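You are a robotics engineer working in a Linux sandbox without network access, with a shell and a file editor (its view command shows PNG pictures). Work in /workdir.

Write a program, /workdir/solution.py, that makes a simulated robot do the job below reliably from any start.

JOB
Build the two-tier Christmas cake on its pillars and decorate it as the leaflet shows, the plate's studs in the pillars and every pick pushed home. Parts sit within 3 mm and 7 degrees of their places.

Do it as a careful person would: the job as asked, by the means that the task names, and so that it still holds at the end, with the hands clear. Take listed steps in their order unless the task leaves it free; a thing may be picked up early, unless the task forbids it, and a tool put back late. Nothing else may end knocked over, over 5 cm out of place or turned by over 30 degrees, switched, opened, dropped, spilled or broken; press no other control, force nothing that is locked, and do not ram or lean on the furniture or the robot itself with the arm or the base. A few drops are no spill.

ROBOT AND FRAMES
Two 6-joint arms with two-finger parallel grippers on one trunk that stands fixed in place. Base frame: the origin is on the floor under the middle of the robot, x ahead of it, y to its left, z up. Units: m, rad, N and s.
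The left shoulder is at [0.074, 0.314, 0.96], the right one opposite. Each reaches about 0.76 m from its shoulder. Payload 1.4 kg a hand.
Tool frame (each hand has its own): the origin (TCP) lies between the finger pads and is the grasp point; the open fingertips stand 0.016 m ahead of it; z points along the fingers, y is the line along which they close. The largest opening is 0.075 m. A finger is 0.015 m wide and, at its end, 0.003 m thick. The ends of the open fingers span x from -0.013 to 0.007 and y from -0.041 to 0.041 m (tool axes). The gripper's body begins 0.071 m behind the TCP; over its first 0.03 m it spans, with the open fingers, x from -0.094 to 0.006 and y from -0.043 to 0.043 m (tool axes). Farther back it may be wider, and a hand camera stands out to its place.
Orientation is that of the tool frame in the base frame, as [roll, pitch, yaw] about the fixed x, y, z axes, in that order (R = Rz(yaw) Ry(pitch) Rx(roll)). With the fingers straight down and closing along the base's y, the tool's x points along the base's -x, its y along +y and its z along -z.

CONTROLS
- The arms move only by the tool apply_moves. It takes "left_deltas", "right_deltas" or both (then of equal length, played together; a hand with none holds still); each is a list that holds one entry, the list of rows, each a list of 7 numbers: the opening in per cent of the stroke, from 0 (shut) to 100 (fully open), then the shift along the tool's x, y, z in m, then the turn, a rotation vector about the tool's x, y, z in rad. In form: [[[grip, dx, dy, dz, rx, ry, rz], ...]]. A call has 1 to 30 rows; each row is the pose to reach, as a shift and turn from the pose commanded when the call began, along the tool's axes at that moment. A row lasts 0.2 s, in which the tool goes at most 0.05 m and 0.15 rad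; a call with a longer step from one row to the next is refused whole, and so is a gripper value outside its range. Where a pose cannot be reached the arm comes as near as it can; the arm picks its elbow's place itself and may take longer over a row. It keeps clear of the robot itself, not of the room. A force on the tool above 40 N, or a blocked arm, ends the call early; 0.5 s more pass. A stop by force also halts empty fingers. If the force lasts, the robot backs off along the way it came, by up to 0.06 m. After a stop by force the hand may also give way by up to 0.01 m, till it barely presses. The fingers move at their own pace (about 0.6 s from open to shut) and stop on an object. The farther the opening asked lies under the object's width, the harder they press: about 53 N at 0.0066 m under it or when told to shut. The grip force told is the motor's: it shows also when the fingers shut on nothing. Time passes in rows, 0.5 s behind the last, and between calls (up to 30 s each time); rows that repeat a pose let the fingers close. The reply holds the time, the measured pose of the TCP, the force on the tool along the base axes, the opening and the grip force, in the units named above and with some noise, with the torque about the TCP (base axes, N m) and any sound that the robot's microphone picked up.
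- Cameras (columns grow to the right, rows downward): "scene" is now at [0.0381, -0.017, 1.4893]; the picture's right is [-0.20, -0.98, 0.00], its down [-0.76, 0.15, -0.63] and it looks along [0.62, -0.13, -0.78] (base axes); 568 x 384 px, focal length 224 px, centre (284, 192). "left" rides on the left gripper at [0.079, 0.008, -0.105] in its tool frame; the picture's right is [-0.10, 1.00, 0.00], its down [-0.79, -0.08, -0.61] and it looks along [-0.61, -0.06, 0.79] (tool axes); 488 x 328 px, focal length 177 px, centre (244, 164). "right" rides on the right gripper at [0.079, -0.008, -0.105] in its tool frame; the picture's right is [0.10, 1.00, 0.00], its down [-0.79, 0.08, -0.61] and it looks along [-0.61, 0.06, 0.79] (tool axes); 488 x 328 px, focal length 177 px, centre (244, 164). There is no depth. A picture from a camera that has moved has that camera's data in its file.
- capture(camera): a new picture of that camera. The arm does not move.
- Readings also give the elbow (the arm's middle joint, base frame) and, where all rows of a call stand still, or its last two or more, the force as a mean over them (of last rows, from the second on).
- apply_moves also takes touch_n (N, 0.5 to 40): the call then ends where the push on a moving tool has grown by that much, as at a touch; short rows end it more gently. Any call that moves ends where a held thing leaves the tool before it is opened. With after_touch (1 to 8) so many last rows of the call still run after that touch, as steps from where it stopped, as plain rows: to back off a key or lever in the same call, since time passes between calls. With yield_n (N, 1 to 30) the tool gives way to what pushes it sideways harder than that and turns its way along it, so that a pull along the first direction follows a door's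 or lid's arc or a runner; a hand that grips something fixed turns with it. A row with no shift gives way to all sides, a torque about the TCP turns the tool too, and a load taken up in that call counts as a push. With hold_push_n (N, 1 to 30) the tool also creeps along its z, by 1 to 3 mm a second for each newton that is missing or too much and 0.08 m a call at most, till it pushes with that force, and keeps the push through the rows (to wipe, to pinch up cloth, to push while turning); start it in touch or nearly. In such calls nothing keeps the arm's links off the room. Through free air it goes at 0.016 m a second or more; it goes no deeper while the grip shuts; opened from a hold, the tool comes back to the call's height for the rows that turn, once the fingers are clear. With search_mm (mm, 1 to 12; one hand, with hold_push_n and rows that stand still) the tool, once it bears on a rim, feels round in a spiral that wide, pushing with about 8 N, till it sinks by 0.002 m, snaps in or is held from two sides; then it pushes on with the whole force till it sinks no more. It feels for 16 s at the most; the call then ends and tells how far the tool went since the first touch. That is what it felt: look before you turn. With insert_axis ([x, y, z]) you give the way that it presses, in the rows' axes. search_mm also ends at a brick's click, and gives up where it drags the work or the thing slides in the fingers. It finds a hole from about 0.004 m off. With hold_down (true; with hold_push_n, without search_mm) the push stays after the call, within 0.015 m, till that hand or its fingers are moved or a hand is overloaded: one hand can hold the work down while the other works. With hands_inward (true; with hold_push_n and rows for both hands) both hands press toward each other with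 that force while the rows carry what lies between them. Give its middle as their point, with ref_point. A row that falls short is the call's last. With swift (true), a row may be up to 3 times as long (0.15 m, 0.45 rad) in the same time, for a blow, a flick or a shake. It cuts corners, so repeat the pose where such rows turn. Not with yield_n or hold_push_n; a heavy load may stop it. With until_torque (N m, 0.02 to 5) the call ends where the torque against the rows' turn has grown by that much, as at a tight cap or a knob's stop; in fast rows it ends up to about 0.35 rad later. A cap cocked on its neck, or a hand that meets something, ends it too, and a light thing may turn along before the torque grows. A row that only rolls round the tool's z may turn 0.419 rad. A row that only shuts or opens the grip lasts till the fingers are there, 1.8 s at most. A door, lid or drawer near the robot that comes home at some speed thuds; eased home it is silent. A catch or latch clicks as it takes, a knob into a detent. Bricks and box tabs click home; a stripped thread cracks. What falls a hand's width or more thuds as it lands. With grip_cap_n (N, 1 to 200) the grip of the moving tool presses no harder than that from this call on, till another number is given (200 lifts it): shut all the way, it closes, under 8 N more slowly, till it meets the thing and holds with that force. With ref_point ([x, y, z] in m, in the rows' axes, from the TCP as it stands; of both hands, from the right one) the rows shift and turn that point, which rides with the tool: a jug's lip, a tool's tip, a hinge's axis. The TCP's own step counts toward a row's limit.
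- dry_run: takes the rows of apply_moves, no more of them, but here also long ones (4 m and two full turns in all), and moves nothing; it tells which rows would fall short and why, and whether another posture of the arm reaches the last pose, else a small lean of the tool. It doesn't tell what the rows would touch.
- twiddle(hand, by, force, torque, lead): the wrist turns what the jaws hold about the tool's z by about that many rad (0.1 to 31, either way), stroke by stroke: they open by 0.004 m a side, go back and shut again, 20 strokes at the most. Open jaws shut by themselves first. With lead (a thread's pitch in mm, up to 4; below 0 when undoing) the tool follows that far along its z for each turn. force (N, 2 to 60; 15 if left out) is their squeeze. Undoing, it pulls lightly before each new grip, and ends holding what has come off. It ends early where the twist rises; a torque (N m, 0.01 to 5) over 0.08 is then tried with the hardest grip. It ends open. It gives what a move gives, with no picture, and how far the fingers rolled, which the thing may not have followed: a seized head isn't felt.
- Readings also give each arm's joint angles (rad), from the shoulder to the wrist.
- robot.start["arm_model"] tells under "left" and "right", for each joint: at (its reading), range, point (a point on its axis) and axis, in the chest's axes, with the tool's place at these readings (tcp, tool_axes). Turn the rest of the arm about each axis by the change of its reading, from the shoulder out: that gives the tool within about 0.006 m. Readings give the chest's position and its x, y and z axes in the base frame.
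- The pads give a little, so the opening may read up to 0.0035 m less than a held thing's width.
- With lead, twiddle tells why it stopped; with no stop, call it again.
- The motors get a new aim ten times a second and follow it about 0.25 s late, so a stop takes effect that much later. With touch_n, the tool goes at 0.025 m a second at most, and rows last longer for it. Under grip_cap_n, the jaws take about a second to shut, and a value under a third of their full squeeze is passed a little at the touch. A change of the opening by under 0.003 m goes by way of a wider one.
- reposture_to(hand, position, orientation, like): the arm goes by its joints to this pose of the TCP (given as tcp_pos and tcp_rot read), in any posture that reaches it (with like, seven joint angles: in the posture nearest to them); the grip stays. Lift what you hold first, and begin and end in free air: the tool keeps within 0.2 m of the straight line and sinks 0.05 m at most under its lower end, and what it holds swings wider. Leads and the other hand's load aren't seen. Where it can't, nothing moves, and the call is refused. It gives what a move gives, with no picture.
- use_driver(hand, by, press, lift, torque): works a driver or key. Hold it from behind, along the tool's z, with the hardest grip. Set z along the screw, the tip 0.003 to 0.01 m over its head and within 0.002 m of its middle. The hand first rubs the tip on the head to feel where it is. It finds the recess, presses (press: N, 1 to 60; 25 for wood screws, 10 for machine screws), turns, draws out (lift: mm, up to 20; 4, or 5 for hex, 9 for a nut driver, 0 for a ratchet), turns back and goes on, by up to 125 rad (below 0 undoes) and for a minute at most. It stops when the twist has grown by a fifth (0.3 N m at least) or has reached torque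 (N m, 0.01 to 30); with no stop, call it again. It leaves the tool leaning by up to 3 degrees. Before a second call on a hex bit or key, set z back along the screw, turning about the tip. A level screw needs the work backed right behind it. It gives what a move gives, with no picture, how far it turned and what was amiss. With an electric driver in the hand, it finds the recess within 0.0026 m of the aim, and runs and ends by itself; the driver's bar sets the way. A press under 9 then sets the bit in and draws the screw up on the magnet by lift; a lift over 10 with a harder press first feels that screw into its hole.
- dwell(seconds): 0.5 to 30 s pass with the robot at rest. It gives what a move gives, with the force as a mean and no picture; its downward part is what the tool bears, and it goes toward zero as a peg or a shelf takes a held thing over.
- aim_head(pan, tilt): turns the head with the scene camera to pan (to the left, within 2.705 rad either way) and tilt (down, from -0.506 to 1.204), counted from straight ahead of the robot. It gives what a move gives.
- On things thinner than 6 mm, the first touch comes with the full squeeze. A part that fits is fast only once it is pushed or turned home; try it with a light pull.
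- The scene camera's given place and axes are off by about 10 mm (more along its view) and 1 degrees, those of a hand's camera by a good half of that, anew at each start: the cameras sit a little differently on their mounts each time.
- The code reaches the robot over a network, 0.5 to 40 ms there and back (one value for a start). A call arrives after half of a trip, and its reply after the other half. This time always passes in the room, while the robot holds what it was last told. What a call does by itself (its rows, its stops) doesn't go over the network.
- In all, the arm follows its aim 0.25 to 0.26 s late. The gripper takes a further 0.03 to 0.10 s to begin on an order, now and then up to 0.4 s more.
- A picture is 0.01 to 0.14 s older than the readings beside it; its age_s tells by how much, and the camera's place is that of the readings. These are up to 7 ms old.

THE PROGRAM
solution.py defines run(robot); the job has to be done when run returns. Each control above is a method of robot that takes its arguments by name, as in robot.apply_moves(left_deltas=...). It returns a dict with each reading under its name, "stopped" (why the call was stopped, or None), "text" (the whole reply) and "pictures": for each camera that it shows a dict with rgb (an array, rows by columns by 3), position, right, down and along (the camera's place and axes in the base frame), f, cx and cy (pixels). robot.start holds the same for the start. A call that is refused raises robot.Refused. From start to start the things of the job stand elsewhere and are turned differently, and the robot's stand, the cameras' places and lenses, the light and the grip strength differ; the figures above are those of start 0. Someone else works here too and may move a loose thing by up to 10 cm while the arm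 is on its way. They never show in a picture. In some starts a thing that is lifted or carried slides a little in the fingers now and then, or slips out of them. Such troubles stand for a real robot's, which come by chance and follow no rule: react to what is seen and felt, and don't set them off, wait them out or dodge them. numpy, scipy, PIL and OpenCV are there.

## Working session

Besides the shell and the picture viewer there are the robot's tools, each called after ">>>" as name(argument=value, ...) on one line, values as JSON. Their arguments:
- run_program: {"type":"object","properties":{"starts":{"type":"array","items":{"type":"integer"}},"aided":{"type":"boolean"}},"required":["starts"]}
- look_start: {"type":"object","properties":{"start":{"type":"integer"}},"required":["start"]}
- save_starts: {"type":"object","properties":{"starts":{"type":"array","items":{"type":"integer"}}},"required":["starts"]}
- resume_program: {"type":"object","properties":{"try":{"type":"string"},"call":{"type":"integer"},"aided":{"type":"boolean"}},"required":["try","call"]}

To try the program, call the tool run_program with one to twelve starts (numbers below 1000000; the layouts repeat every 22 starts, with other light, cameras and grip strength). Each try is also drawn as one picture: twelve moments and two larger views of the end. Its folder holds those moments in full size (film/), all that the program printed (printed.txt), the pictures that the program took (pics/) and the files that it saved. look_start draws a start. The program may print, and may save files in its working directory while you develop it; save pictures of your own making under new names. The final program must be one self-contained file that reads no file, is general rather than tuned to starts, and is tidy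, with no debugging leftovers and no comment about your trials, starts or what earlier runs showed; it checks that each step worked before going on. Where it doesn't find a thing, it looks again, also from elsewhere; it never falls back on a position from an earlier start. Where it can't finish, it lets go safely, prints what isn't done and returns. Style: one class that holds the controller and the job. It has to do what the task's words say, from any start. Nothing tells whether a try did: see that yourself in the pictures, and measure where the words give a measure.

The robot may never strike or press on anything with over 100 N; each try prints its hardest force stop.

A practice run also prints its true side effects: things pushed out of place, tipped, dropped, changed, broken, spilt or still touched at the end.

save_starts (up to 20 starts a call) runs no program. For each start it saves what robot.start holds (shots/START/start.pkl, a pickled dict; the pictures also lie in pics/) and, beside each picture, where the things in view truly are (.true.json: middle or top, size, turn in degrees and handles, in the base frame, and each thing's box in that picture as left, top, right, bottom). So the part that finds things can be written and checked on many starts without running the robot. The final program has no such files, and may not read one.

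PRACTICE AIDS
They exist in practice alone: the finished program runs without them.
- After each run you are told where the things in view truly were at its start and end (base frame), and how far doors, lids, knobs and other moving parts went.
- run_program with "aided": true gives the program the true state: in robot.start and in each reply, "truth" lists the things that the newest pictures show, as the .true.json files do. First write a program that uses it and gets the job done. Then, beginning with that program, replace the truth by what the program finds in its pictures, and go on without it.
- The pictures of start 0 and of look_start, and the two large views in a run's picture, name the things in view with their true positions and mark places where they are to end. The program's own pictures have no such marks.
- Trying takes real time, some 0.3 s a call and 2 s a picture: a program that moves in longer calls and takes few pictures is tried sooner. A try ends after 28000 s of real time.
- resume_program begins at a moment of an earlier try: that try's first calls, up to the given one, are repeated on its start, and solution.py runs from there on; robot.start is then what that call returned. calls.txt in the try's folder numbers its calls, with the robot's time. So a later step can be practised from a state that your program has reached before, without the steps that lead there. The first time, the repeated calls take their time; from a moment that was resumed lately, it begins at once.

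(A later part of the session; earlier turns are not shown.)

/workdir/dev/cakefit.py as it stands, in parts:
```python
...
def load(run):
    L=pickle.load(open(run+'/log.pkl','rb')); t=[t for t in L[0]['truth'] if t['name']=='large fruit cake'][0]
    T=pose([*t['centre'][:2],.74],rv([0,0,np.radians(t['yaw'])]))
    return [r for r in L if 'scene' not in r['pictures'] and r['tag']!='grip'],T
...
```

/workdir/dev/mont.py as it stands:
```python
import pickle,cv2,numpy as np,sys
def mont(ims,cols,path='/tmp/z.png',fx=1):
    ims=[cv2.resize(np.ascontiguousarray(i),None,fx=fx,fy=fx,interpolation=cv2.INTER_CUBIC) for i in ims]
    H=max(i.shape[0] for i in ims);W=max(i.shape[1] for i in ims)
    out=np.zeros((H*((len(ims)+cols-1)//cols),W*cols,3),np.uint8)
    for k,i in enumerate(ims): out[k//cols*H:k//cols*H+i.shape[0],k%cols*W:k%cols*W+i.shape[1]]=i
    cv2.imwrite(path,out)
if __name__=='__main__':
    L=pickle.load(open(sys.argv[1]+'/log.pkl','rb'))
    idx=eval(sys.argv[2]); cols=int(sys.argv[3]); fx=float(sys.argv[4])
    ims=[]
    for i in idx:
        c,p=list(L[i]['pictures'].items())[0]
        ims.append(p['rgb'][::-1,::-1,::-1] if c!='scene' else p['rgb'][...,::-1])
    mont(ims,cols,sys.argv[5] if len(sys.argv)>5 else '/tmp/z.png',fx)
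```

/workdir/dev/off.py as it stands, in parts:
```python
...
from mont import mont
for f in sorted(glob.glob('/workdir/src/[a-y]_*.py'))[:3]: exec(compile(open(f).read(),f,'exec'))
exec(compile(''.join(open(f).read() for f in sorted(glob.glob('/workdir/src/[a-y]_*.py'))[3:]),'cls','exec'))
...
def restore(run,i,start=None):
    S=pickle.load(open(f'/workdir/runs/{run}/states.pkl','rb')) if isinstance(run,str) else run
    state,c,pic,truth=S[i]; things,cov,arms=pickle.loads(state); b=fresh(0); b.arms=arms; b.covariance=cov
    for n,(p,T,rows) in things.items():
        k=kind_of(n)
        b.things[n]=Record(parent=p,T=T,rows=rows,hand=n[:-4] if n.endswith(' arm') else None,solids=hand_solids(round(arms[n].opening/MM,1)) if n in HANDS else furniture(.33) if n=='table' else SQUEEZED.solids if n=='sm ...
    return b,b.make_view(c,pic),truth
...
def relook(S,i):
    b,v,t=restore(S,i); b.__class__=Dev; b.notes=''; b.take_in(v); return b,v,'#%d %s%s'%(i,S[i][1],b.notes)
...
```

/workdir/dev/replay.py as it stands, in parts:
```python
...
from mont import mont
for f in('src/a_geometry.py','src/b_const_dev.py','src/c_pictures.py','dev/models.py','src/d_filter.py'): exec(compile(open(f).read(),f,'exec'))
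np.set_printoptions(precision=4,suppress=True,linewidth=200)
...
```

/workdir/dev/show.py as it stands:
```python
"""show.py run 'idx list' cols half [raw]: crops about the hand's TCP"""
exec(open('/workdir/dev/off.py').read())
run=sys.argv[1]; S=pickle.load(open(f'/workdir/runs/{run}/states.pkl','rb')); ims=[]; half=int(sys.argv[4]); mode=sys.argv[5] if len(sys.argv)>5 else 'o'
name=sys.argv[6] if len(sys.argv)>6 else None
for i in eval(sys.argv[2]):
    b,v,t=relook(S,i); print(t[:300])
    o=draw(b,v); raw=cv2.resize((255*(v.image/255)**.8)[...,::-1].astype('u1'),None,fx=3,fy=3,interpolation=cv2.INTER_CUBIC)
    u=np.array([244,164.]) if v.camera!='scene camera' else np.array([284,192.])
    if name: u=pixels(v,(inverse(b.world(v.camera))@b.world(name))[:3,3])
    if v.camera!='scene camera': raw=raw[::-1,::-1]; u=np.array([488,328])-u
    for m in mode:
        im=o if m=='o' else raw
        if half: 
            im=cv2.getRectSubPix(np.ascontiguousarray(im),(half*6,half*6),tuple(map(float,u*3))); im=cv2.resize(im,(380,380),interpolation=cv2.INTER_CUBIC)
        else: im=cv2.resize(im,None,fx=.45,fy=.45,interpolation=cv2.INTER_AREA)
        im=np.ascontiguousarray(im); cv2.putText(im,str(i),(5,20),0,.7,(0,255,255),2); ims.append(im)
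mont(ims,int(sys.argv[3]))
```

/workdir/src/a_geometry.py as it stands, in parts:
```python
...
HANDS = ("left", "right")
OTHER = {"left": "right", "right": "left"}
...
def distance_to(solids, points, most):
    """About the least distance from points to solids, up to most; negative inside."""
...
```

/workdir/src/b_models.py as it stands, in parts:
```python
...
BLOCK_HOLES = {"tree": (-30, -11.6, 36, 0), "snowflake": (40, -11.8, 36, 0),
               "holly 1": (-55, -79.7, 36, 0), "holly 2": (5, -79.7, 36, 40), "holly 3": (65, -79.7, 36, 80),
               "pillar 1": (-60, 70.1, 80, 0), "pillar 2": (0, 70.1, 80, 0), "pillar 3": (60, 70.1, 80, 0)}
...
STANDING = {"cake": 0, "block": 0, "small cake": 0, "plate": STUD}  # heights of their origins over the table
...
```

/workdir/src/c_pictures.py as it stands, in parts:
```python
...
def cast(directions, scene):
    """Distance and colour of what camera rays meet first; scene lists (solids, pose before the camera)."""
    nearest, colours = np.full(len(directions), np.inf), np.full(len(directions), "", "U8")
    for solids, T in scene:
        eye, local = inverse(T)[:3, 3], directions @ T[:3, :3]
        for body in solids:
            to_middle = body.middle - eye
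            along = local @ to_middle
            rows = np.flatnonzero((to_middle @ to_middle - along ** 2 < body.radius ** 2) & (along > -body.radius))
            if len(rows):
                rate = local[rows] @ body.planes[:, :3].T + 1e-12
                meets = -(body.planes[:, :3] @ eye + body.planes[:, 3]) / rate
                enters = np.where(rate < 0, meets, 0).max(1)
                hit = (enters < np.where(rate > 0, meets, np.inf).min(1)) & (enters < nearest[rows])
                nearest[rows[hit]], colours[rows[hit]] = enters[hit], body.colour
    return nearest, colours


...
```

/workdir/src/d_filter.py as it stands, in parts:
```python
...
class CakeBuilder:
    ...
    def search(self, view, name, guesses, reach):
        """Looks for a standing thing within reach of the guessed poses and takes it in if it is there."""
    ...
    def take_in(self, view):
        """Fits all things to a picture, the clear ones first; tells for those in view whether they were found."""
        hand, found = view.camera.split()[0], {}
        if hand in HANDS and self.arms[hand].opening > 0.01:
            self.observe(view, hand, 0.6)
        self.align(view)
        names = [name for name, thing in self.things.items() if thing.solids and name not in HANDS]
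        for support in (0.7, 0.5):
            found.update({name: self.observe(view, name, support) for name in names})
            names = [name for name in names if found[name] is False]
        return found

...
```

```bash
cd /workdir && cat > dev/ins.py <<'E'
"""one line for each pick and insertion of a run"""
import sys,re,glob
want=sys.argv[2].split(',') if len(sys.argv)>2 else ['']
for f in sorted(glob.glob(f'/workdir/runs/{sys.argv[1]}*/log.txt'),key=lambda f:int(f.split('start')[-1].split('/')[0])):
    cur='';st=f.split('start')[-1].split('/')[0]; show=False
    for l in open(f):
        m=re.search(r'(#\d+) c\d+ == (\S+(?: \d)?) (left|right) tilt (\d+)',l)
        if m:
            if cur and show: print(cur)
            cur=f'{st} {m[1]} {m[2]} {m[3][0]}{m[4]}'; show=any(m[2].startswith(w) for w in want)
        m=re.search(r'in hand (\S+) \[(\S+) (\S+) (\S+)',l)
        if m: cur+=f' w{m[1]}'
        m=re.search(r'tip \[(\S+) (\S+) (\S+)\] lean \[.*?\] \[\S+ \S+ (\S+)\](?: true .*? tilt (\d+))?',l)
        if m and float(m[3])<9: cur+=' %.1f/%.1f'%((float(m[1])**2+float(m[2])**2)**.5,float(m[3]))+(f'({float(m[4]):.0f}N,{m[5]}°)' if float(m[3])<0 else '')
        m=re.search(r'== (\S+(?: \d)?) \[(\S+) (\S+) (\S+) (\S+) (\S+) \S+ (?:true \[.*?, .*?, (.*?)\] tilt (\d+))?',l)
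        if m and m[1] not in('plan','high','dragged'): cur+=f' => {m[2]},{m[3]},{m[4]} {m[5]},{m[6]} z{m[7]} {m[8]}°'
        m=re.search(r'(#\d+).*== TROUBLE (.*?)( [\d.]+)?$',l)
        if m: cur+=f' !!{m[1]} '+m[2].replace('the ','').replace(' where it should be','')[:60]
    if cur and show: print(cur)
E
python3 dev/ins.py 032 | grep -v "^\(0\|1\|4\|14\|3\) " | cut -c1-210
```

```text
5 #3 tree l45 w24.7 1.1/7.8 0.4/-5.3(1N,0°) 0.8/-19.8(2N,0°) => 0.2,0.8,0.4 0.1,-0.0 z0.843 0°
5 #21 holly 3 r40 !!#25 fingers have shut to 27 mm on holly 3
5 #25 holly 3 r40 !!#30 fingers have shut to 28 mm on holly 3
5 #30 holly 2 r50 w18.6 1.1/8.0 0.9/-5.0(1N,3°) 0.1/-19.4(2N,3°) => 0.0,-0.2,0.4 -0.5,0.1 z0.824 0°
5 #50 holly 1 l45 w18.6 0.4/6.8 0.8/-4.9(0N,2°) 0.6/-19.3(2N,1°) => 0.5,0.3,0.3 -1.0,0.2 z0.824 0°
5 #68 holly 3 l30 w18.6 0.6/7.2 0.8/-7.2(-0N,0°) 0.6/-19.3(2N,0°) => 0.5,-0.8,0.5 -0.1,-0.2 z0.824 0°
5 #86 pillar 2 l65 w20.5 1.1/6.4 0.8/-1.9(0N,0°) 2.0/-74.4(3N,1°) => 0.1,0.3,0.6 0.4,0.0 z0.825 0°
5 #106 pillar 1 l50 w20.5 2.5/5.7 1.4/4.5 1.0/-4.7(2N,0°) 1.2/-72.7(5N,1°) 1.6/-74.2(8N,1°) 0.7/-74.2(10N,1°) => -0.4,-0.0,0.5 -0.4,-0.0 z0.825 0°
5 #130 pillar 3 l45 w20.1 1.1/4.4 1.0/-1.5(0N,0°) 0.7/-73.8(3N,0°) 1.4/-74.0(8N,1°) 0.9/-74.1(8N,1°) 0.7/-74.0(7N,1°) => 1.0,-0.1,1.0 -0.6,-1.0 z0.825 0°
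5 #154 plate r35 w11.0 0.4/7.1 2.0/-2.3(0N,1°) 1.0/4.2 1.1/-4.7(-1N,0°) 1.1/-8.6(2N,0°) 1.9/-8.7(5N,0°) 2.0/-8.8(6N,0°) 2.3/-7.3(7N,0°) => 1.3,-0.2,2.0 0.2,0.1 z0.913 0° !!#212 in carry small cake is not seen !
6 #3 tree l55 w25.6 0.7/5.8 0.2/-5.2(1N,0°) 0.7/-19.8(3N,0°) => -0.1,0.7,0.4 -0.1,-0.1 z0.843 0°
6 #21 holly 3 r45 w18.7 0.4/7.7 0.8/-3.6(2N,1°) 0.3/-19.5(3N,1°) => 0.2,0.3,0.3 -0.8,0.1 z0.824 0°
6 #39 holly 1 l50 w18.7 0.4/-4.1(0N,0°) 0.1/-19.5(2N,0°) => -0.1,0.3,0.3 -0.6,0.2 z0.824 0°
6 #57 holly 2 l35 !!#61 fingers have shut to 26 mm on holly 2
6 #61 holly 2 l35 !!#66 fingers have shut to 27 mm on holly 2
6 #66 holly 2 l35 !!#71 fingers have shut to 27 mm on holly 2
6 #71 holly 2 l35 w18.9 2.2/8.3 0.3/3.0 0.4/-5.6(1N,3°) 0.3/-19.5(3N,1°) => -0.3,0.0,0.4 -0.9,-0.0 z0.824 0°
6 #92 pillar 3 r65 w20.6 1.4/6.3 4.2/-0.3(2N,1°) 2.3/6.2 0.8/1.7 1.6/-4.1(2N,0°) 0.7/-74.2(3N,0°) 4.2/-74.5(3N,1°) => -0.5,0.4,0.5 0.2,0.8 z0.825 0°
6 #122 pillar 1 l60 w20.6 1.2/5.8 1.6/-4.2(-1N,0°) 2.0/-73.9(3N,1°) 1.8/-74.3(6N,1°) => 0.1,0.6,1.1 0.2,-0.5 z0.825 0°
6 #142 pillar 2 l50 w20.6 1.4/6.3 0.2/-6.6(-1N,1°) 1.6/-74.0(6N,1°) 1.7/-74.0(6N,1°) 1.3/-74.0(6N,1°) 0.6/-71.7(7N,1°) => -0.2,0.0,1.2 -0.6,0.1 z0.825 0°
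6 #166 plate r45 w10.9 1.6/6.2 1.6/-4.5(-2N,0°) 1.6/-8.7(4N,0°) 2.1/-8.7(4N,0°) 2.3/-7.4(3N,0°) 2.2/-1.3(5N,0°) => 1.1,0.2,9.7 -0.0,-0.0 z0.912 0° !!#192 plate is not home
6 #192 plate r50 w11.1 1.9/1.2 0.9/-6.6(-1N,0°) 1.1/-8.8(2N,0°) 1.6/-8.8(3N,0°) 1.9/-8.8(4N,0°) 1.9/-8.8(3N,0°) => 1.5,-0.2,1.6 0.0,-0.1 z0.912 0° => -0.1,-0.1,0.1 -0.4,-0.2 z0.932 0°
6 #243 snowflake l65 w34.0 1.5/2.5 1.5/-5.4(1N,2°) 1.0/-19.7(2N,1°) => -0.2,0.9,0.4 -0.1,-0.1 z0.975 0°
8 #3 tree l45 w26.9 0.5/6.6 0.1/-5.1(-0N,0°) 0.4/-19.1(2N,0°) 0.8/-19.5(1N,0°) => 0.3,0.7,0.7 0.6,-0.0 z0.843 0°
8 #24 holly 3 r50 w18.7 1.7/7.7 0.5/-3.8(2N,2°) 0.8/-19.3(1N,2°) => -0.4,0.2,0.5 -0.7,0.3 z0.824 0°
8 #42 holly 1 l40 w18.7 3.5/8.4 1.5/6.1 0.1/-4.5(0N,1°) 0.5/-19.4(1N,1°) => -0.0,0.2,0.4 -0.5,-0.3 z0.824 0°
8 #61 holly 2 l30 w18.7 1.5/6.8 0.1/-5.6(-1N,2°) 0.4/-19.0(3N,2°) 0.2/-20.3(2N,0°) => -0.1,-0.0,0.2 -0.7,-0.3 z0.824 0°
8 #81 pillar 2 l65 w20.7 1.4/7.5 1.1/-4.1(0N,0°) 1.1/-73.2(4N,1°) 2.3/-73.2(7N,1°) 1.8/-73.3(7N,1°) 1.7/-68.9(2N,1°) => 0.8,0.4,4.1 0.6,-0.7 z0.825 0° !!#105 pillar 2 is not home
8 #105 pillar 2 r50 !!#110 pillar 2 is not seen
8 #110 pillar 2 r50 !!#113 pillar 2 is not seen
8 #113 pillar 2 r50 !!#116 pillar 2 is not seen
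12 #3 tree l50 w26.9 1.4/6.1 0.3/-6.6(1N,1°) 0.1/-19.7(4N,0°) => -0.3,0.4,0.2 0.0,-0.1 z0.843 0°
12 #22 holly 3 r45 w18.8 1.5/6.5 0.7/-3.5(1N,1°) 0.5/-19.3(1N,1°) => 0.5,0.1,0.4 -0.7,-0.0 z0.824 0°
12 #42 holly 1 l55 w18.8 0.4/4.8 0.9/-4.7(0N,1°) 0.1/-19.7(2N,1°) => -0.0,0.6,0.2 -0.8,0.1 z0.824 0°
12 #60 holly 2 l35 w18.8 3.7/2.3 2.0/0.5 0.5/-6.7(-1N,1°) 0.4/-17.8(0N,0°) 0.9/-19.8(6N,0°) => 0.5,0.5,0.4 0.3,-0.4 z0.824 0°
12 #82 pillar 3 r70 w20.2 2.7/5.0 0.5/3.2 1.9/0.4 1.8/5.8 0.6/-4.8(0N,0°) 0.9/-74.0(2N,0°) 1.1/-73.2(4N,0°) 1.4/-72.5(3N,0°) 1.4/-73.5(3N,1°) => -0.6,0.2,0.7 0.0,0.5 z0.825 0°
12 #118 pillar 2 l60 w20.2 0.6/6.7 0.4/-6.5(1N,0°) 0.6/-74.2(2N,0°) => -0.9,0.4,0.2 -0.2,0.3 z0.825 0°
12 #136 pillar 1 l50 w20.2 1.2/7.6 0.7/-3.7(0N,0°) 0.9/-74.0(4N,0°) 0.7/-74.3(6N,1°) => -0.0,0.0,0.7 -0.3,-0.3 z0.825 0°
12 #156 plate r45 w10.9 1.3/3.0 0.2/-5.6(-1N,0°) 1.8/-8.9(2N,0°) 2.0/-8.9(3N,0°) 2.0/-9.0(5N,0°) 2.0/-9.0(3N,0°) => 1.8,-0.1,1.6 0.0,0.3 z0.912 0° !!#205 in carry small cake is not seen !!#205 small cake had to
13 #3 tree l45 w25.5 0.7/7.9 0.5/-5.0(1N,1°) 0.1/-19.7(2N,0°) => -0.2,0.2,0.4 0.2,0.0 z0.843 0°
13 #21 holly 1 l55 w18.5 0.6/8.2 0.8/-3.7(2N,4°) 1.4/-18.9(2N,4°) 1.7/-19.3(1N,4°) => -0.3,-0.2,0.3 -0.6,-0.4 z0.824 0°
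13 #41 holly 2 l50 w18.2 2.2/8.4 0.5/8.0 0.4/-3.4(1N,2°) 0.6/-19.2(1N,2°) 1.1/-20.0(2N,1°) => 0.7,-0.6,-0.0 -1.3,0.1 z0.824 0°
13 #61 holly 3 l30 w18.7 2.9/2.4 0.4/3.9 1.7/-1.8(4N,4°) 2.6/3.9 1.3/3.3 1.7/-1.8(4N,4°) 0.6/5.5 0.6/-1.1(1N,4°) !!#99 holly 3 is not seen
13 #99 holly 3 l29 2.2/7.2 1.1/3.2 1.8/-2.4(2N,0°) 0.7/5.5 1.0/-4.1(2N,0°) 1.3/-20.5(1N,0°) => -0.7,0.7,-1.1 -0.1,-0.4 z0.82 0°
13 #122 pillar 2 l65 w20.4 1.0/4.1 0.9/-2.3(-0N,0°) 1.9/-71.0(6N,1°) 4.0/-71.4(6N,1°) 2.5/-67.1(5N,1°) 1.7/-66.5(9N,1°) => 0.4,1.2,7.6 1.0,-0.1 z0.824 0° !!#146 pillar 2 is not home
13 #146 pillar 2 r65 w20.2 !!#154 no hand can take pillar to its place !!#154 no hand can take pillar to its place !!#155 no hand can take pillar to its place
17 #3 tree l50 w27.4 1.9/2.0 0.5/-5.8(1N,0°) 1.1/-19.8(0N,0°) => -0.0,0.9,0.4 0.5,-0.2 z0.843 0°
17 #22 holly 3 r35 !!#26 fingers have shut to 27 mm on holly 3
17 #26 holly 2 r45 w18.9 1.7/4.0 0.4/-6.0(0N,1°) 0.3/-19.8(1N,1°) => 0.5,-0.0,0.5 -1.0,0.3 z0.824 0°
17 #45 holly 1 l50 w18.5 0.9/5.8 0.6/-4.1(2N,1°) 0.6/-19.6(2N,0°) => -0.1,0.4,0.3 -0.6,-0.3 z0.824 0°
17 #63 holly 3 r35 w18.7 1.2/6.7 0.4/-3.1(0N,2°) 0.1/-19.4(2N,2°) => 0.1,0.4,0.4 -0.2,0.9 z0.824 0°
17 #81 pillar 3 r65 w20.5 0.3/8.4 1.5/-3.0(1N,0°) 0.6/-74.2(2N,0°) => -0.6,0.1,0.4 -0.2,-0.0 z0.825 0°
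17 #99 pillar 1 l60 w20.3 0.9/6.3 1.1/-5.2(1N,0°) 0.5/-74.5(3N,0°) => -0.3,0.1,0.8 -0.1,-0.2 z0.825 0°
17 #117 pillar 2 l50 w20.2 0.8/7.0 0.7/-4.3(1N,0°) 0.6/-73.9(2N,0°) 1.3/-73.8(7N,1°) 1.1/-74.2(7N,1°) => 0.0,0.2,0.5 -0.1,-0.2 z0.825 0°
17 #139 plate r40 w11.0 0.9/4.4 1.8/-2.1(-0N,1°) 1.0/6.8 0.6/-3.3(-3N,0°) 1.7/-8.9(4N,0°) 1.8/-8.9(2N,0°) 2.0/-8.9(6N,0°) 2.1/-8.7(2N,0°) => 1.1,-0.2,1.5 -0.0,0.1 z0.912 0° !!#194 in carry small cake is not see
21 #3 tree l50 w26.5 1.7/2.9 0.2/-7.0(0N,0°) 0.2/-18.9(1N,0°) 0.9/-19.9(0N,0°) => -0.6,0.7,0.4 0.3,0.2 z0.843 0°
21 #23 holly 3 r40 w18.7 1.3/4.5 0.7/-3.9(1N,3°) 1.0/-19.8(2N,1°) => 0.0,0.8,0.1 -0.9,-0.1 z0.824 0°
21 #43 holly 2 l50 w19.1 0.1/5.9 0.9/-4.3(2N,2°) 0.6/-19.6(1N,2°) => 0.2,0.1,0.2 -1.0,0.3 z0.824 0°
21 #61 holly 1 l40 w18.7 2.5/4.9 0.2/3.7 1.4/-3.3(-0N,2°) 2.1/-18.6(1N,2°) 1.9/-20.5(0N,1°) => -0.6,-0.3,0.2 0.2,0.1 z0.824 0°
21 #83 pillar 3 r60 w19.9 2.6/4.8 2.3/1.3 0.4/-6.4(-0N,0°) 0.3/-74.3(1N,0°) => -0.3,-0.3,0.4 -0.2,0.0 z0.825 0°
21 #105 pillar 2 l65 w20.3 1.9/4.0 0.6/-7.1(0N,0°) 0.7/-73.9(2N,0°) 0.5/-74.2(4N,1°) => -0.7,1.3,1.1 -2.5,-0.4 z0.825 0°
21 #125 pillar 1 l45 w20.3 0.8/4.5 0.3/-6.2(0N,0°) 0.9/-73.9(2N,0°) 1.0/-72.2(6N,1°) 1.3/-73.1(6N,1°) 1.8/-73.1(8N,1°) => 0.2,0.3,0.8 -0.3,-0.3 z0.825 0°
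21 #149 plate r40 w10.9 1.4/3.7 0.9/-5.8(-1N,1°) 1.1/-8.6(1N,1°) 1.4/-9.0(2N,0°) 1.6/-9.0(4N,0°) 1.8/-9.0(2N,0°) => 1.1,-0.8,1.5 0.1,0.2 z0.912 0° !!#187 in carry small cake is not seen !!#187 small cake had to
```

```bash
cd /workdir && python3 dev/ins.py 032_start3 | cut -c1-200; sed -n '22,34p' runs/032_start3/fits.txt | cut -c1-330; python3 dev/show.py 032_start3 '[21,22,23,24]' 2 0 o > /dev/null
```

```text
3 #3 tree l40 w27.4 3.3/0.2 0.8/0.9 0.6/-1.8(0N,0°) 1.4/-20.0(1N,0°) => -0.7,1.5,0.1 1.0,0.3 z0.843 0°
3 #23 holly 3 r40 !!#25 holly 3 is not seen
3 #25 holly 3 r40 !!#28 holly 3 is not seen
3 #28 holly 3 r40 !!#31 holly 3 is not seen
3 #31 holly 3 r40 !!#34 holly 3 is not seen
#21 c72 left left:123/0.97/0.8 ALL:470/0.90/1.0 cake:236/0.85/0.8 smallcake:49/0.88/1.1 plate:130/0.95/0.6 tree:67/0.99/0.7
#22 c73 right
#23 c78 right
#24 c79 right
#25 c83 scene cake:129/1.00/0.5 block:108/0.84/0.7 smallcake:49/0.67/0.1! smallcake:50/0.66/2.5 smallcake:50/0.66/2.5 plate:47/0.95/0.4
#26 c87 right
#27 c88 right
#28 c92 scene cake:129/1.00/0.4 block:108/0.81/0.5 smallcake:50/0.65/0.0! smallcake:50/0.65/2.5 smallcake:50/0.65/2.5 plate:47/0.96/0.3
#29 c96 right
#30 c97 right
#31 c101 scene cake:129/0.99/0.3 block:108/0.81/0.5 smallcake:50/0.67/0.1! smallcake:50/0.67/2.5 smallcake:50/0.67/2.5 plate:47/0.95/0.3
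#32 c105 right
#33 c106 right
```

View /tmp/z.png

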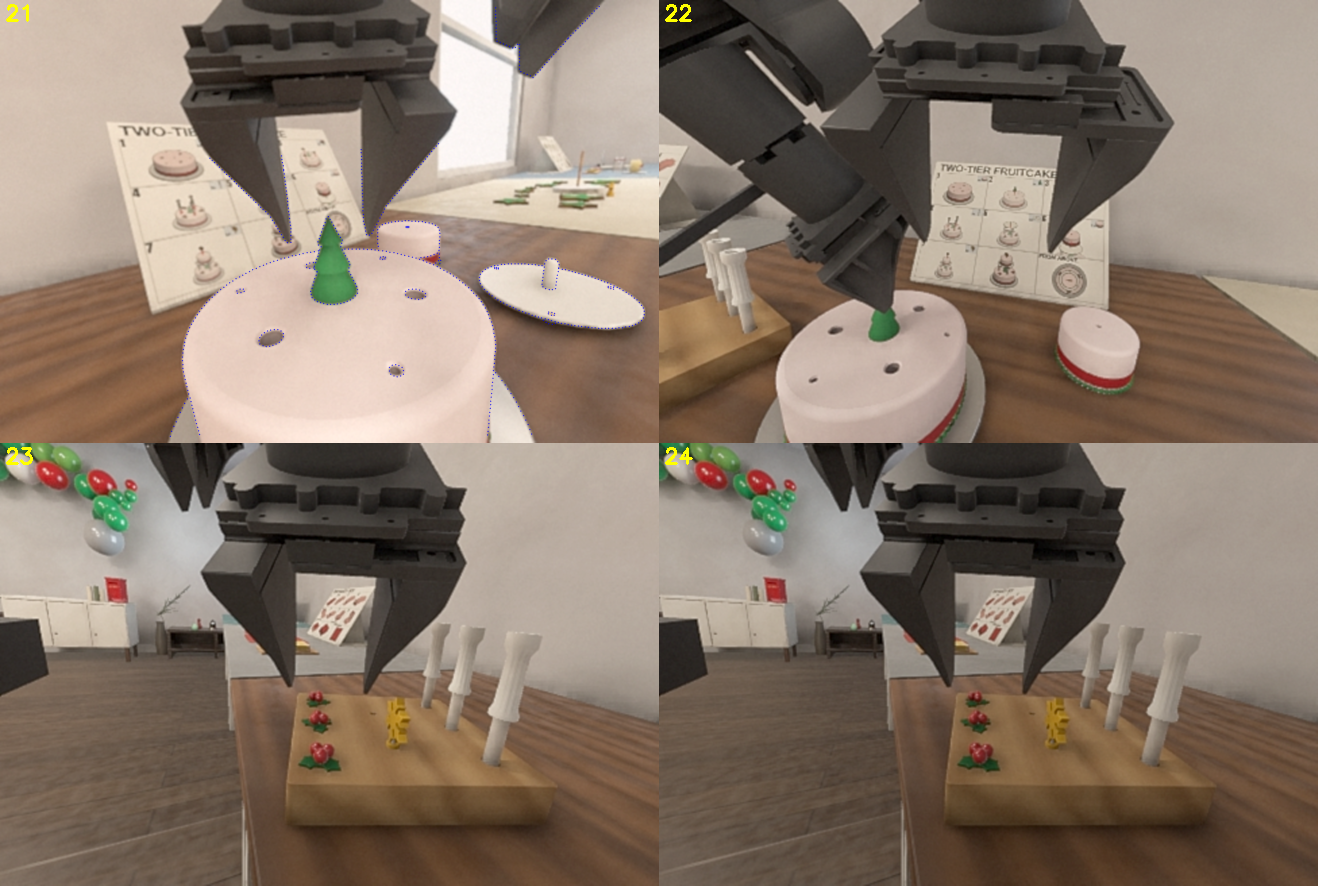

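```bash
cd /workdir && cat > /tmp/a.py <<'E'
exec(open('/workdir/dev/off.py').read())
S=pickle.load(open('/workdir/runs/032_start3/states.pkl','rb'))
b,v,t=restore(S,23); e=b.things['right camera'].T[:3,3]; print(e*1e3,distance_to(b.things['right'].solids,e[None],.05)*1e3)
print(relook(S,23)[2])
E
python3 /tmp/a.py; python3 - <<'E'
def sub(f,a,b,n=1):
    f='/workdir/src/'+f; s=open(f).read(); assert s.count(a)>=1,(f,a); open(f,'w').write(s.replace(a,b,n))
sub('c_pictures.py','hit = (enters < np.where(rate > 0, meets, np.inf).min(1)) & (enters < nearest[rows])','hit = (enters > 0.03) & (enters < np.minimum(np.where(rate > 0, meets, np.inf).min(1), nearest[rows]))')
sub('d_filter.py','''        names = [name for name, thing in self.things.items() if thing.solids and name not in HANDS]
''','''        names = [*STANDING, *([OTHER[hand]] if hand in HANDS else []), *BLOCK_HOLES]
''')
E
python3 /tmp/a.py; grep -n "TABLE_Z\|PILLAR_TOP\|SPIKE" src/*.py | cut -c1-170
```

```text
[83.1 -9.0 -109.9] -0.06549606177877476
#23 right
[83.1 -9.0 -109.9] -0.06549606177877476
#23 right right:116/0.88/0.5 ALL:655/0.85/2.3 block:276/0.87/1.6 left:19/1.00/1.7 snowflake:48/0.85/0.9 holly1:25/0.80/0.6 holly2:36/0.81/1.0 holly3:45/0.80/0.8 pillar1:57/0.86/0.7 pillar2:71/0.83/1.3 pillar3:95/0.93/2.2
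src/b_models.py:37:TABLE_Z = 0.74
src/b_models.py:38:CAKE_TOP, SMALL_TOP, PILLAR_TOP, PLATE_TOP, PEG_TOP, BLOCK_TOP = 87.4, 60.2, 69.8, 4.0, 37.5, 36.0
src/b_models.py:39:STUD, PIN, SPIKE = 10.5, 20.0, 75.0
src/b_models.py:71:        [(4, -SPIKE), (6.05, 4 - SPIKE), (6.05, 0)], [(10.6, 0), (10.6, 3.4), (8, 11.4)], [(8.3, 11.4), (7.4, 51.6)],
src/b_models.py:72:        [(7.4, 51.6), (11.05, 58.8), (11.05, PILLAR_TOP)])],
src/b_models.py:102:                     force=25, pin=SPIKE, draw=31, period=10),
src/f_survey.py:6:        self.add("table", None, pose(TABLE_Z * UP), np.zeros(6), furniture(0.25))
src/f_survey.py:8:            self.add(name, None, pose((2 + count, 0, TABLE_Z + STANDING[name] * MM)), np.zeros(6), MODELS[name])
src/f_survey.py:39:        grid = np.array([[(x, y, TABLE_Z) for x in xs] for y in np.linspace(-0.35, -0.05, 21)])
src/h_small.py:36:            point = np.array([self.table_edge + x, y, TABLE_Z])
src/i_order.py:63:        self.fill("plate", "cake", pose((CAKE_TOP + PILLAR_TOP) * MM * UP))
```

```bash
cd /workdir && export OMP_NUM_THREADS=1 OPENBLAS_NUM_THREADS=1; time python3 dev/rerun.py 032_start{0,1,4,5,6,8,12,13,14,17,21} | grep -v tree
```

```text
start0 holly 3 right 36 [0.1 -0.3 -0.8] 2/1 24/0.74/1.5 54/0.61/2.0 | [-1.0 -0.3 -0.9] 2/1 27/0.70/1.0 50/0.52/1.7
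start0 holly 2 left 36 [0.8 0.4 -0.7] 2/0 29/0.73/1.2 55/0.73/2.1 | [1.2 -0.6 -0.0] 2/1 21/0.70/0.8 51/0.70/1.9
start0 holly 1 left 13 [2.0 0.8 0.3] 4/1 23/0.70/1.6 49/0.67/1.5 | [2.8 1.0 0.4] 7/4 26/0.54/1.2 49/0.55/2.4
start1 holly 3 right 43 [-0.7 -0.2 -0.1] 1/0 32/0.81/1.6 49/0.58/2.1 | [0.1 -0.8 -0.5] 1/0 27/0.84/0.9 48/0.38/1.9!
start1 holly 2 left 30 [-0.3 1.0 -0.7] 1/1 32/0.39/1.2! 53/0.82/2.2 | [0.9 0.4 -0.8] 2/1 27/0.59/1.1 55/0.80/1.9
start1 holly 1 left 29 [0.6 0.4 -0.0] 2/1 31/0.71/1.6 29/0.72/1.2 | [0.6 0.3 0.4] 4/3 28/0.50/0.6 54/0.86/1.6
start4 holly 1 left 50 [0.7 1.1 0.8] 1/1 19/0.63/1.0 43/0.84/1.5 | [0.6 0.8 0.2] 1/0 17/0.57/0.7 50/0.80/0.9
start4 holly 2 left 26 [0.2 0.5 -0.7] 1/1 15/0.76/1.0 36/0.56/1.6 | [0.1 0.3 -0.7] 3/1 16/0.86/0.5 33/0.33/0.9!
start4 holly 3 left 24 [1.9 0.5 0.7] 1/1 19/0.53/1.6 36/0.59/1.2 | [2.5 0.5 1.3] 4/0 23/0.48/0.7! 35/0.59/1.2
start5 holly 2 right 52 [0.0 -0.1 0.0] 1/1 15/0.55/1.6 34/0.60/1.4 | [-0.3 0.1 -0.8] 4/2 11/0.39/0.3! 32/0.66/0.9
start5 holly 1 left 46 [0.4 0.0 -0.1] 0/1 25/0.76/1.2 56/0.80/1.7 | [0.0 0.3 0.3] 1/1 26/0.73/0.6 57/0.72/1.3
start5 holly 3 left 30 [0.4 1.1 0.5] 0/0 24/0.67/1.6 70/0.88/1.7 | [0.4 0.8 -0.1] 0/1 27/0.52/0.8 54/0.86/1.4
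start6 holly 3 right 46 [0.1 0.3 0.3] 1/1 26/0.81/1.1 49/0.64/2.3 | [0.0 -0.2 -0.3] 2/1 26/0.72/0.7 46/0.64/2.2
start6 holly 1 left 51 [1.2 0.1 0.2] 1/1 24/0.55/1.8 40/0.78/1.7 | [0.8 0.2 -0.3] 1/1 20/0.70/1.0 39/0.85/1.7
start6 holly 2 left 34 [1.3 1.2 -0.3] 2/1 40/0.46/1.8! 44/0.62/2.1 | [0.4 0.4 0.2] 1/1 26/0.72/0.8 33/0.59/2.3
start8 holly 3 right 53 [1.3 1.1 -0.5] 3/2 16/0.56/1.7 27/0.43/1.1! | [0.8 0.1 -0.4] 1/0 16/0.69/1.1 25/0.36/1.4!
start8 holly 1 left 40 [0.6 0.2 -0.4] 1/1 31/0.74/1.7 33/0.60/2.2 | [0.3 0.6 -0.3] 0/1 27/0.65/0.7 52/0.71/2.0
start8 holly 2 left 31 [0.7 0.0 -0.0] 2/1 40/0.51/1.5 56/0.75/2.2 | [0.5 0.4 0.4] 1/1 27/0.71/0.7 53/0.67/1.9
start12 holly 3 right 49 [0.4 -0.6 -0.4] 3/1 24/0.67/2.0 43/0.72/1.3 | [0.2 0.2 0.1] 1/1 20/0.66/0.8 42/0.74/1.3
start12 holly 1 left 56 [3.5 0.2 -0.4] 1/1 20/0.34/1.3! 42/0.69/1.7 | [1.0 0.8 -0.6] 1/1 14/0.57/0.6 41/0.83/1.8
start12 holly 2 left 35 [1.4 0.7 0.1] 0/0 33/0.55/1.0 47/0.51/1.7 | [0.6 1.3 0.1] 2/1 29/0.69/0.9 48/0.37/1.6!
start13 holly 1 left 58 [3.3 -0.5 -1.2] 3/1 14/0.21/1.3! 36/0.64/1.5 | [2.9 -0.6 -0.8] 4/1 12/0.28/0.8! 34/0.53/1.3
start13 holly 2 left 51 [0.9 0.3 -0.0] 1/1 20/0.78/2.6 43/0.81/2.5 | [0.9 -0.7 -0.3] 2/1 21/0.75/1.2 42/0.82/1.4
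start13 holly 3 left 29 [4.3 -0.2 -1.3] 1/1 16/0.27/0.5! 37/0.69/1.6 | [4.2 -0.2 -1.8] 4/1 24/0.13/0.4! 36/0.59/1.5
start14 holly 3 left 41 [-0.1 -0.3 -0.0] 1/0 22/0.71/1.2 34/0.71/1.3 | [0.5 -0.3 -0.5] 1/1 20/0.80/1.2 34/0.56/1.0
start14 holly 2 left 30 [3.1 -0.6 -0.5] 0/2 20/0.30/1.9! 25/0.52/1.0 | [0.8 0.1 -0.6] 3/2 24/0.75/1.4 31/0.30/0.9!
start17 holly 2 right 47 [0.3 -0.7 0.1] 1/1 29/0.79/1.5 50/0.43/1.9! | [1.8 0.1 3.1] 0/0 19/0.68/1.4 45/0.26/2.0!
start17 holly 1 left 50 [1.5 -0.0 0.2] 1/1 30/0.58/0.9 49/0.53/1.1 | [1.8 -0.3 0.5] 0/1 28/0.59/0.8 47/0.57/1.4
start17 holly 3 right 37 [0.4 0.0 -0.2] 4/1 31/0.62/0.8 55/0.84/2.1 | [-0.3 -0.1 -0.4] 3/1 25/0.72/0.7 56/0.88/1.9
start21 holly 3 right 43 [0.6 -0.6 -0.0] 2/1 29/0.75/1.8 52/0.57/1.2 | [0.4 -0.3 -0.5] 2/1 22/0.77/0.7 45/0.54/1.0
start21 holly 2 left 53 [0.4 -0.2 -0.9] 2/1 28/0.64/1.1 56/0.80/1.1 | [0.4 -0.3 -0.6] 2/1 20/0.85/1.1 53/0.83/1.3
start21 holly 1 left 42 [1.8 -0.5 -0.2] 2/2 20/0.50/0.9 44/0.81/1.3 | [0.8 -0.5 0.4] 0/1 19/0.35/0.7! 42/0.72/1.3
mean [0.8 0.1 -0.1 0.9] rms [1.3 0.5 0.8 1.5] max [4.2 1.3 3.1 3.6]
real	1m49.645s
user	3m17.908s
sys	0m5.461s
```

```bash
cd /workdir; ls; wc -l src/*.py dev/*.py; cat src/g_job.py
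```

```text
dev
pics
runs
shots
solution.py
src
start0
   186 src/a_geometry.py
   123 src/b_models.py
   220 src/c_pictures.py
   278 src/d_filter.py
   204 src/e_motion.py
    53 src/f_survey.py
   180 src/g_job.py
   237 src/h_small.py
    80 src/i_order.py
    14 dev/blob.py
     5 dev/build.py
    20 dev/bundle.py
    83 dev/cakefit.py
    33 dev/errm.py
    24 dev/errm2.py
    72 dev/fingerfit.py
    33 dev/geo.py
    91 dev/harness.py
    31 dev/icp.py
    19 dev/ins.py
    48 dev/kin.py
    67 dev/lib.py
    33 dev/models.py
    15 dev/mont.py
    17 dev/names.py
    37 dev/off.py
    49 dev/partfit.py
    28 dev/relerr.py
    56 dev/replay.py
    43 dev/rerun.py
    17 dev/show.py
    95 dev/vis.py
  2491 total

    # ------------------------------------------------------------ parts that one hand takes

    def hardship(self, hand, T, rise, opening, skip):
        """What it costs that the hand at T, and rise above it, is short of room or of reach."""
        spare = min(self.reach(hand, shifted(T, z * UP))[1] for z in (0, rise))
        if spare < 4 * MM:
            return np.inf
        points = hand_skin(round(opening / MM))
        room = min(self.gap(place(backed(T, back), points), (*skip, *HANDS)) for back in (0, 0.02, 0.04))
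        return np.inf if room < MM else 40 * max(0.01 - room, 0) + 40 * max(0.02 - spare, 0)

    def askew(self, hand, T):
        """How far the hand's camera side is turned from facing the arm's base."""
        x, y, _ = T[:3, 1]
        return abs(wrap(np.arctan2(-x, y) - self.outward(hand, T[:3, 3])))

    def grasps(self, name):
        """The ways to hold a part: hand, grasp (in the part's frame) and cost."""
        kind, thing = KINDS[kind_of(name)], self.things[name]
        if thing.parent in HANDS:
            return [(thing.parent, inverse(thing.T), 0.0)]
        found = []
        for hand, tilt, (turn, point) in product(HANDS, np.arange(15, 71, 5) * DEG, kind.holds):
            axes = hand_axes(turn * DEG, tilt)
            grasp = pose((point - axes @ kind.pad) * MM, axes)
            askew = self.askew(hand, self.world(name) @ grasp)
            if askew < 65 * DEG:
                found.append((hand, grasp, tilt + 0.7 * askew ** 2))
        return found

    def plan(self, names, carrier, seat):
        """The best part, hand, grasp and turn of the seat for filling a seat on carrier."""
        kind, base, options, known = KINDS[kind_of(names[0])], self.world(carrier), [], {}
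        seats = [seat @ pose(turn=spin * DEG * UP) for spin in range(0, 360, kind.period)]
        for name in names:
            for (hand, grasp, cost), turned_seat in product(self.grasps(name), seats):
                askew = self.askew(hand, base @ turned_seat @ grasp)
                if askew < 65 * DEG:
                    options.append(Record(name=name, hand=hand, grasp=grasp, carrier=carrier, seat=turned_seat,
                                          cost=cost + 0.7 * askew ** 2))
        best = Record(cost=np.inf)
        for option in sorted(options, key=lambda option: option.cost):
            ends = [(self.world(option.name), kind.draw + 15), (base @ option.seat, kind.pin + 20)]
            if self.things[option.name].parent in HANDS:
                ends = [(shifted(base @ option.seat, 5 * MM * UP), kind.pin + 12)]
            for T, rise in ends:
                if option.cost < best.cost:
                    key = option.hand, (T @ option.grasp).round(4).tobytes()
                    if key not in known:
                        known[key] = self.hardship(option.hand, T @ option.grasp, rise * MM, kind.opening * MM, [option.name])
                    option.cost += known[key]
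            best = min(best, option, key=lambda option: option.cost)
        if best.cost == np.inf:
            raise Trouble(f"no hand can take the {kind_of(names[0])} to its place")
        return best

    def grips(self, hand, name):
        least, most = KINDS[kind_of(name)].width
        return least * MM < self.arms[hand].opening < most * MM

    def pick(self, plan):
        name, hand, kind = plan.name, plan.hand, KINDS[kind_of(plan.name)]

        def goal(back):
            self.see([name], hand)
            return backed(self.world(name) @ plan.grasp, back)

        if self.world(name)[1, 3] * SIDE[hand] < 0:
            self.park(OTHER[hand])
        self.set_grip(hand, kind.opening * MM)
        self.travel(hand, backed(self.world(name) @ plan.grasp, 0.07))
        self.slide(hand, goal(0.035))
        self.slide(hand, goal(0.015))
        grasp = goal(0)
        way = (grasp - backed(grasp, 1))[:3, 3]
        for _ in range(3):
            if not self.creep({hand: grasp}, 2.5 * MM, way / length(way)):
                raise Trouble(f"the fingers do not get round the {name}")
            grasp = goal(0)
            self.say('at grasp', to_twist(inverse(grasp) @ self.world(hand)) * [1e3, 1e3, 1e3, 57, 57, 57])
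            if length((grasp - self.world(hand))[:3, 3]) < 1.8 * MM:
                break
        self.set_grip(hand, 0, kind.force)
        self.loosen(name, spread(0.7, (1.5, 1.5, 5)))
        if not self.grips(hand, name):
            raise Trouble(f"the fingers have shut to {self.arms[hand].opening / MM:.0f} mm on the {name}")
        self.attach(name, hand)
        self.arms[hand].load = name
        self.look(hand)
        self.slide(hand, shifted(self.world(hand), (kind.draw + 15) * MM * UP), 0.006)
        self.slacken(hand, 1)
        self.see([name], hand)
        self.say('in hand', self.arms[hand].opening * 1e3, to_twist(plan.grasp @ self.things[name].T) * [1e3, 1e3, 1e3, 57, 57, 57], self.truth_of(name))

    def slacken(self, hand, amount):
        """Allows for the load having slid or swung between the pads."""
        self.loosen(self.arms[hand].load, amount * spread((1, 0.2, 1), (0.7, 2.5, 0.7)), self.world(hand))

    def insert(self, plan):
        name, hand, kind, carrier = plan.name, plan.hand, KINDS[kind_of(plan.name)], plan.carrier
        other, end = OTHER[hand], -kind.pin * MM * UP

        def goal(height):
            """The hand's pose with the end of the pin at height over the hole."""
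            return self.world(carrier) @ plan.seat @ pose(height * MM * UP - end) @ inverse(self.things[name].T)

        def lower(height, step, most, gain=0.5):
            self.creep({hand: goal(height)}, step * MM, most=most * MM, point=place(self.things[name].T, end), gain=gain)

        def look():
            """How far the end of the pin is seen to be beside the hole and over its mouth, in mm."""
            self.slacken(hand, 0.3)
            self.see([name, carrier], hand, other)
            T = inverse(self.world(carrier) @ plan.seat) @ self.world(name)
            self.say('tip', place(T, end) * 1e3, 'lean', rotation_vector(T) / DEG, self.reading[hand + '_force'], self.truth_of(name))
            x, y, z = place(T, end) / MM
            return np.hypot(x, y), z

        self.travel(hand, goal(20))
        self.watch(other, place(self.world(carrier) @ plan.seat, 0.02 * UP), [goal(-kind.pin), goal(20)])
        self.slacken(hand, 1)
        for _ in range(4):
            look()
            self.slide(hand, goal(14))
            look()
            lower(6, 1.5, 7)
            if look()[0] > 2:
                lower(4, 0.6, 7)
                look()
            lower(-5, 1.5, 12)
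            self.loosen(carrier, YIELDING)
            beside, over = look()
            if over < -2.5 or beside < 1.3:
                break
            self.slide(hand, goal(20))
            self.loosen(carrier, YIELDING)
        else:
            raise Trouble(f"the {name} does not find its hole")
        for _ in range(4):
            clear = distance_to(self.things[carrier].solids, place(inverse(self.world(carrier)) @ goal(-kind.pin),
                                                                   self.hand_points(hand, loaded=False)), 2 * MM)
            depth = min(kind.pin + 1, kind.pin + clear / MM)
            lower(-depth, 3, 14)
            self.loosen(carrier, YIELDING)
            if look()[1] < 1.8 - depth:
                break
        self.release(hand, carrier)
        self.loosen(carrier, YIELDING)
        self.see([name], hand, other)
        self.tell(name, to_twist(inverse(plan.seat) @ self.things[name].T) * [1e3, 1e3, 1e3, 57, 57, 57], self.truth_of(name))
        self.confirm(name, carrier, plan.seat)

    def release(self, hand, carrier):
        """Leaves the load on carrier and backs off."""
        name = self.arms[hand].load
        self.attach(name, carrier)
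        self.arms[hand].load = None
        self.set_grip(hand, KINDS[kind_of(name)].opening * MM)
        self.slide(hand, backed(self.world(hand), 0.04))
        self.loosen(name, spread(0.7, 1.5))

    def confirm(self, name, carrier, seat):
        """Takes a part as seated if that is how it is seen."""
        off = inverse(self.world(carrier) @ seat) @ self.world(name)
        if length(off[:2, 3]) > 3 * MM or off[2, 3] > 2.2 * MM or lean_of(off) > 6 * DEG:
            raise Trouble(f"the {name} is not home")
        self.seated[name] = seat
        self.constrain(name, carrier, seat @ pose(turn=yaw_of(off) * UP), spread(0.5, (0.7, 0.7, 20)))

    def fill(self, kind, carrier, seat):
        """Puts a part of a kind into a seat; one that has left the block goes before the others."""
        names = [name for name in self.things if kind_of(name) == kind and name not in self.seated]
        names = [name for name in names if self.things[name].parent != "block"] or names
        plan = self.plan(names, carrier, seat)
        self.tell(plan.name, plan.hand, 'tilt %.0f cost %.2f' % (180 - lean_of(plan.grasp) / DEG, plan.cost), self.reading['time'])
        if not self.arms[plan.hand].load:
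            self.pick(plan)
            plan = self.plan([plan.name], carrier, seat)
        self.insert(plan)
```

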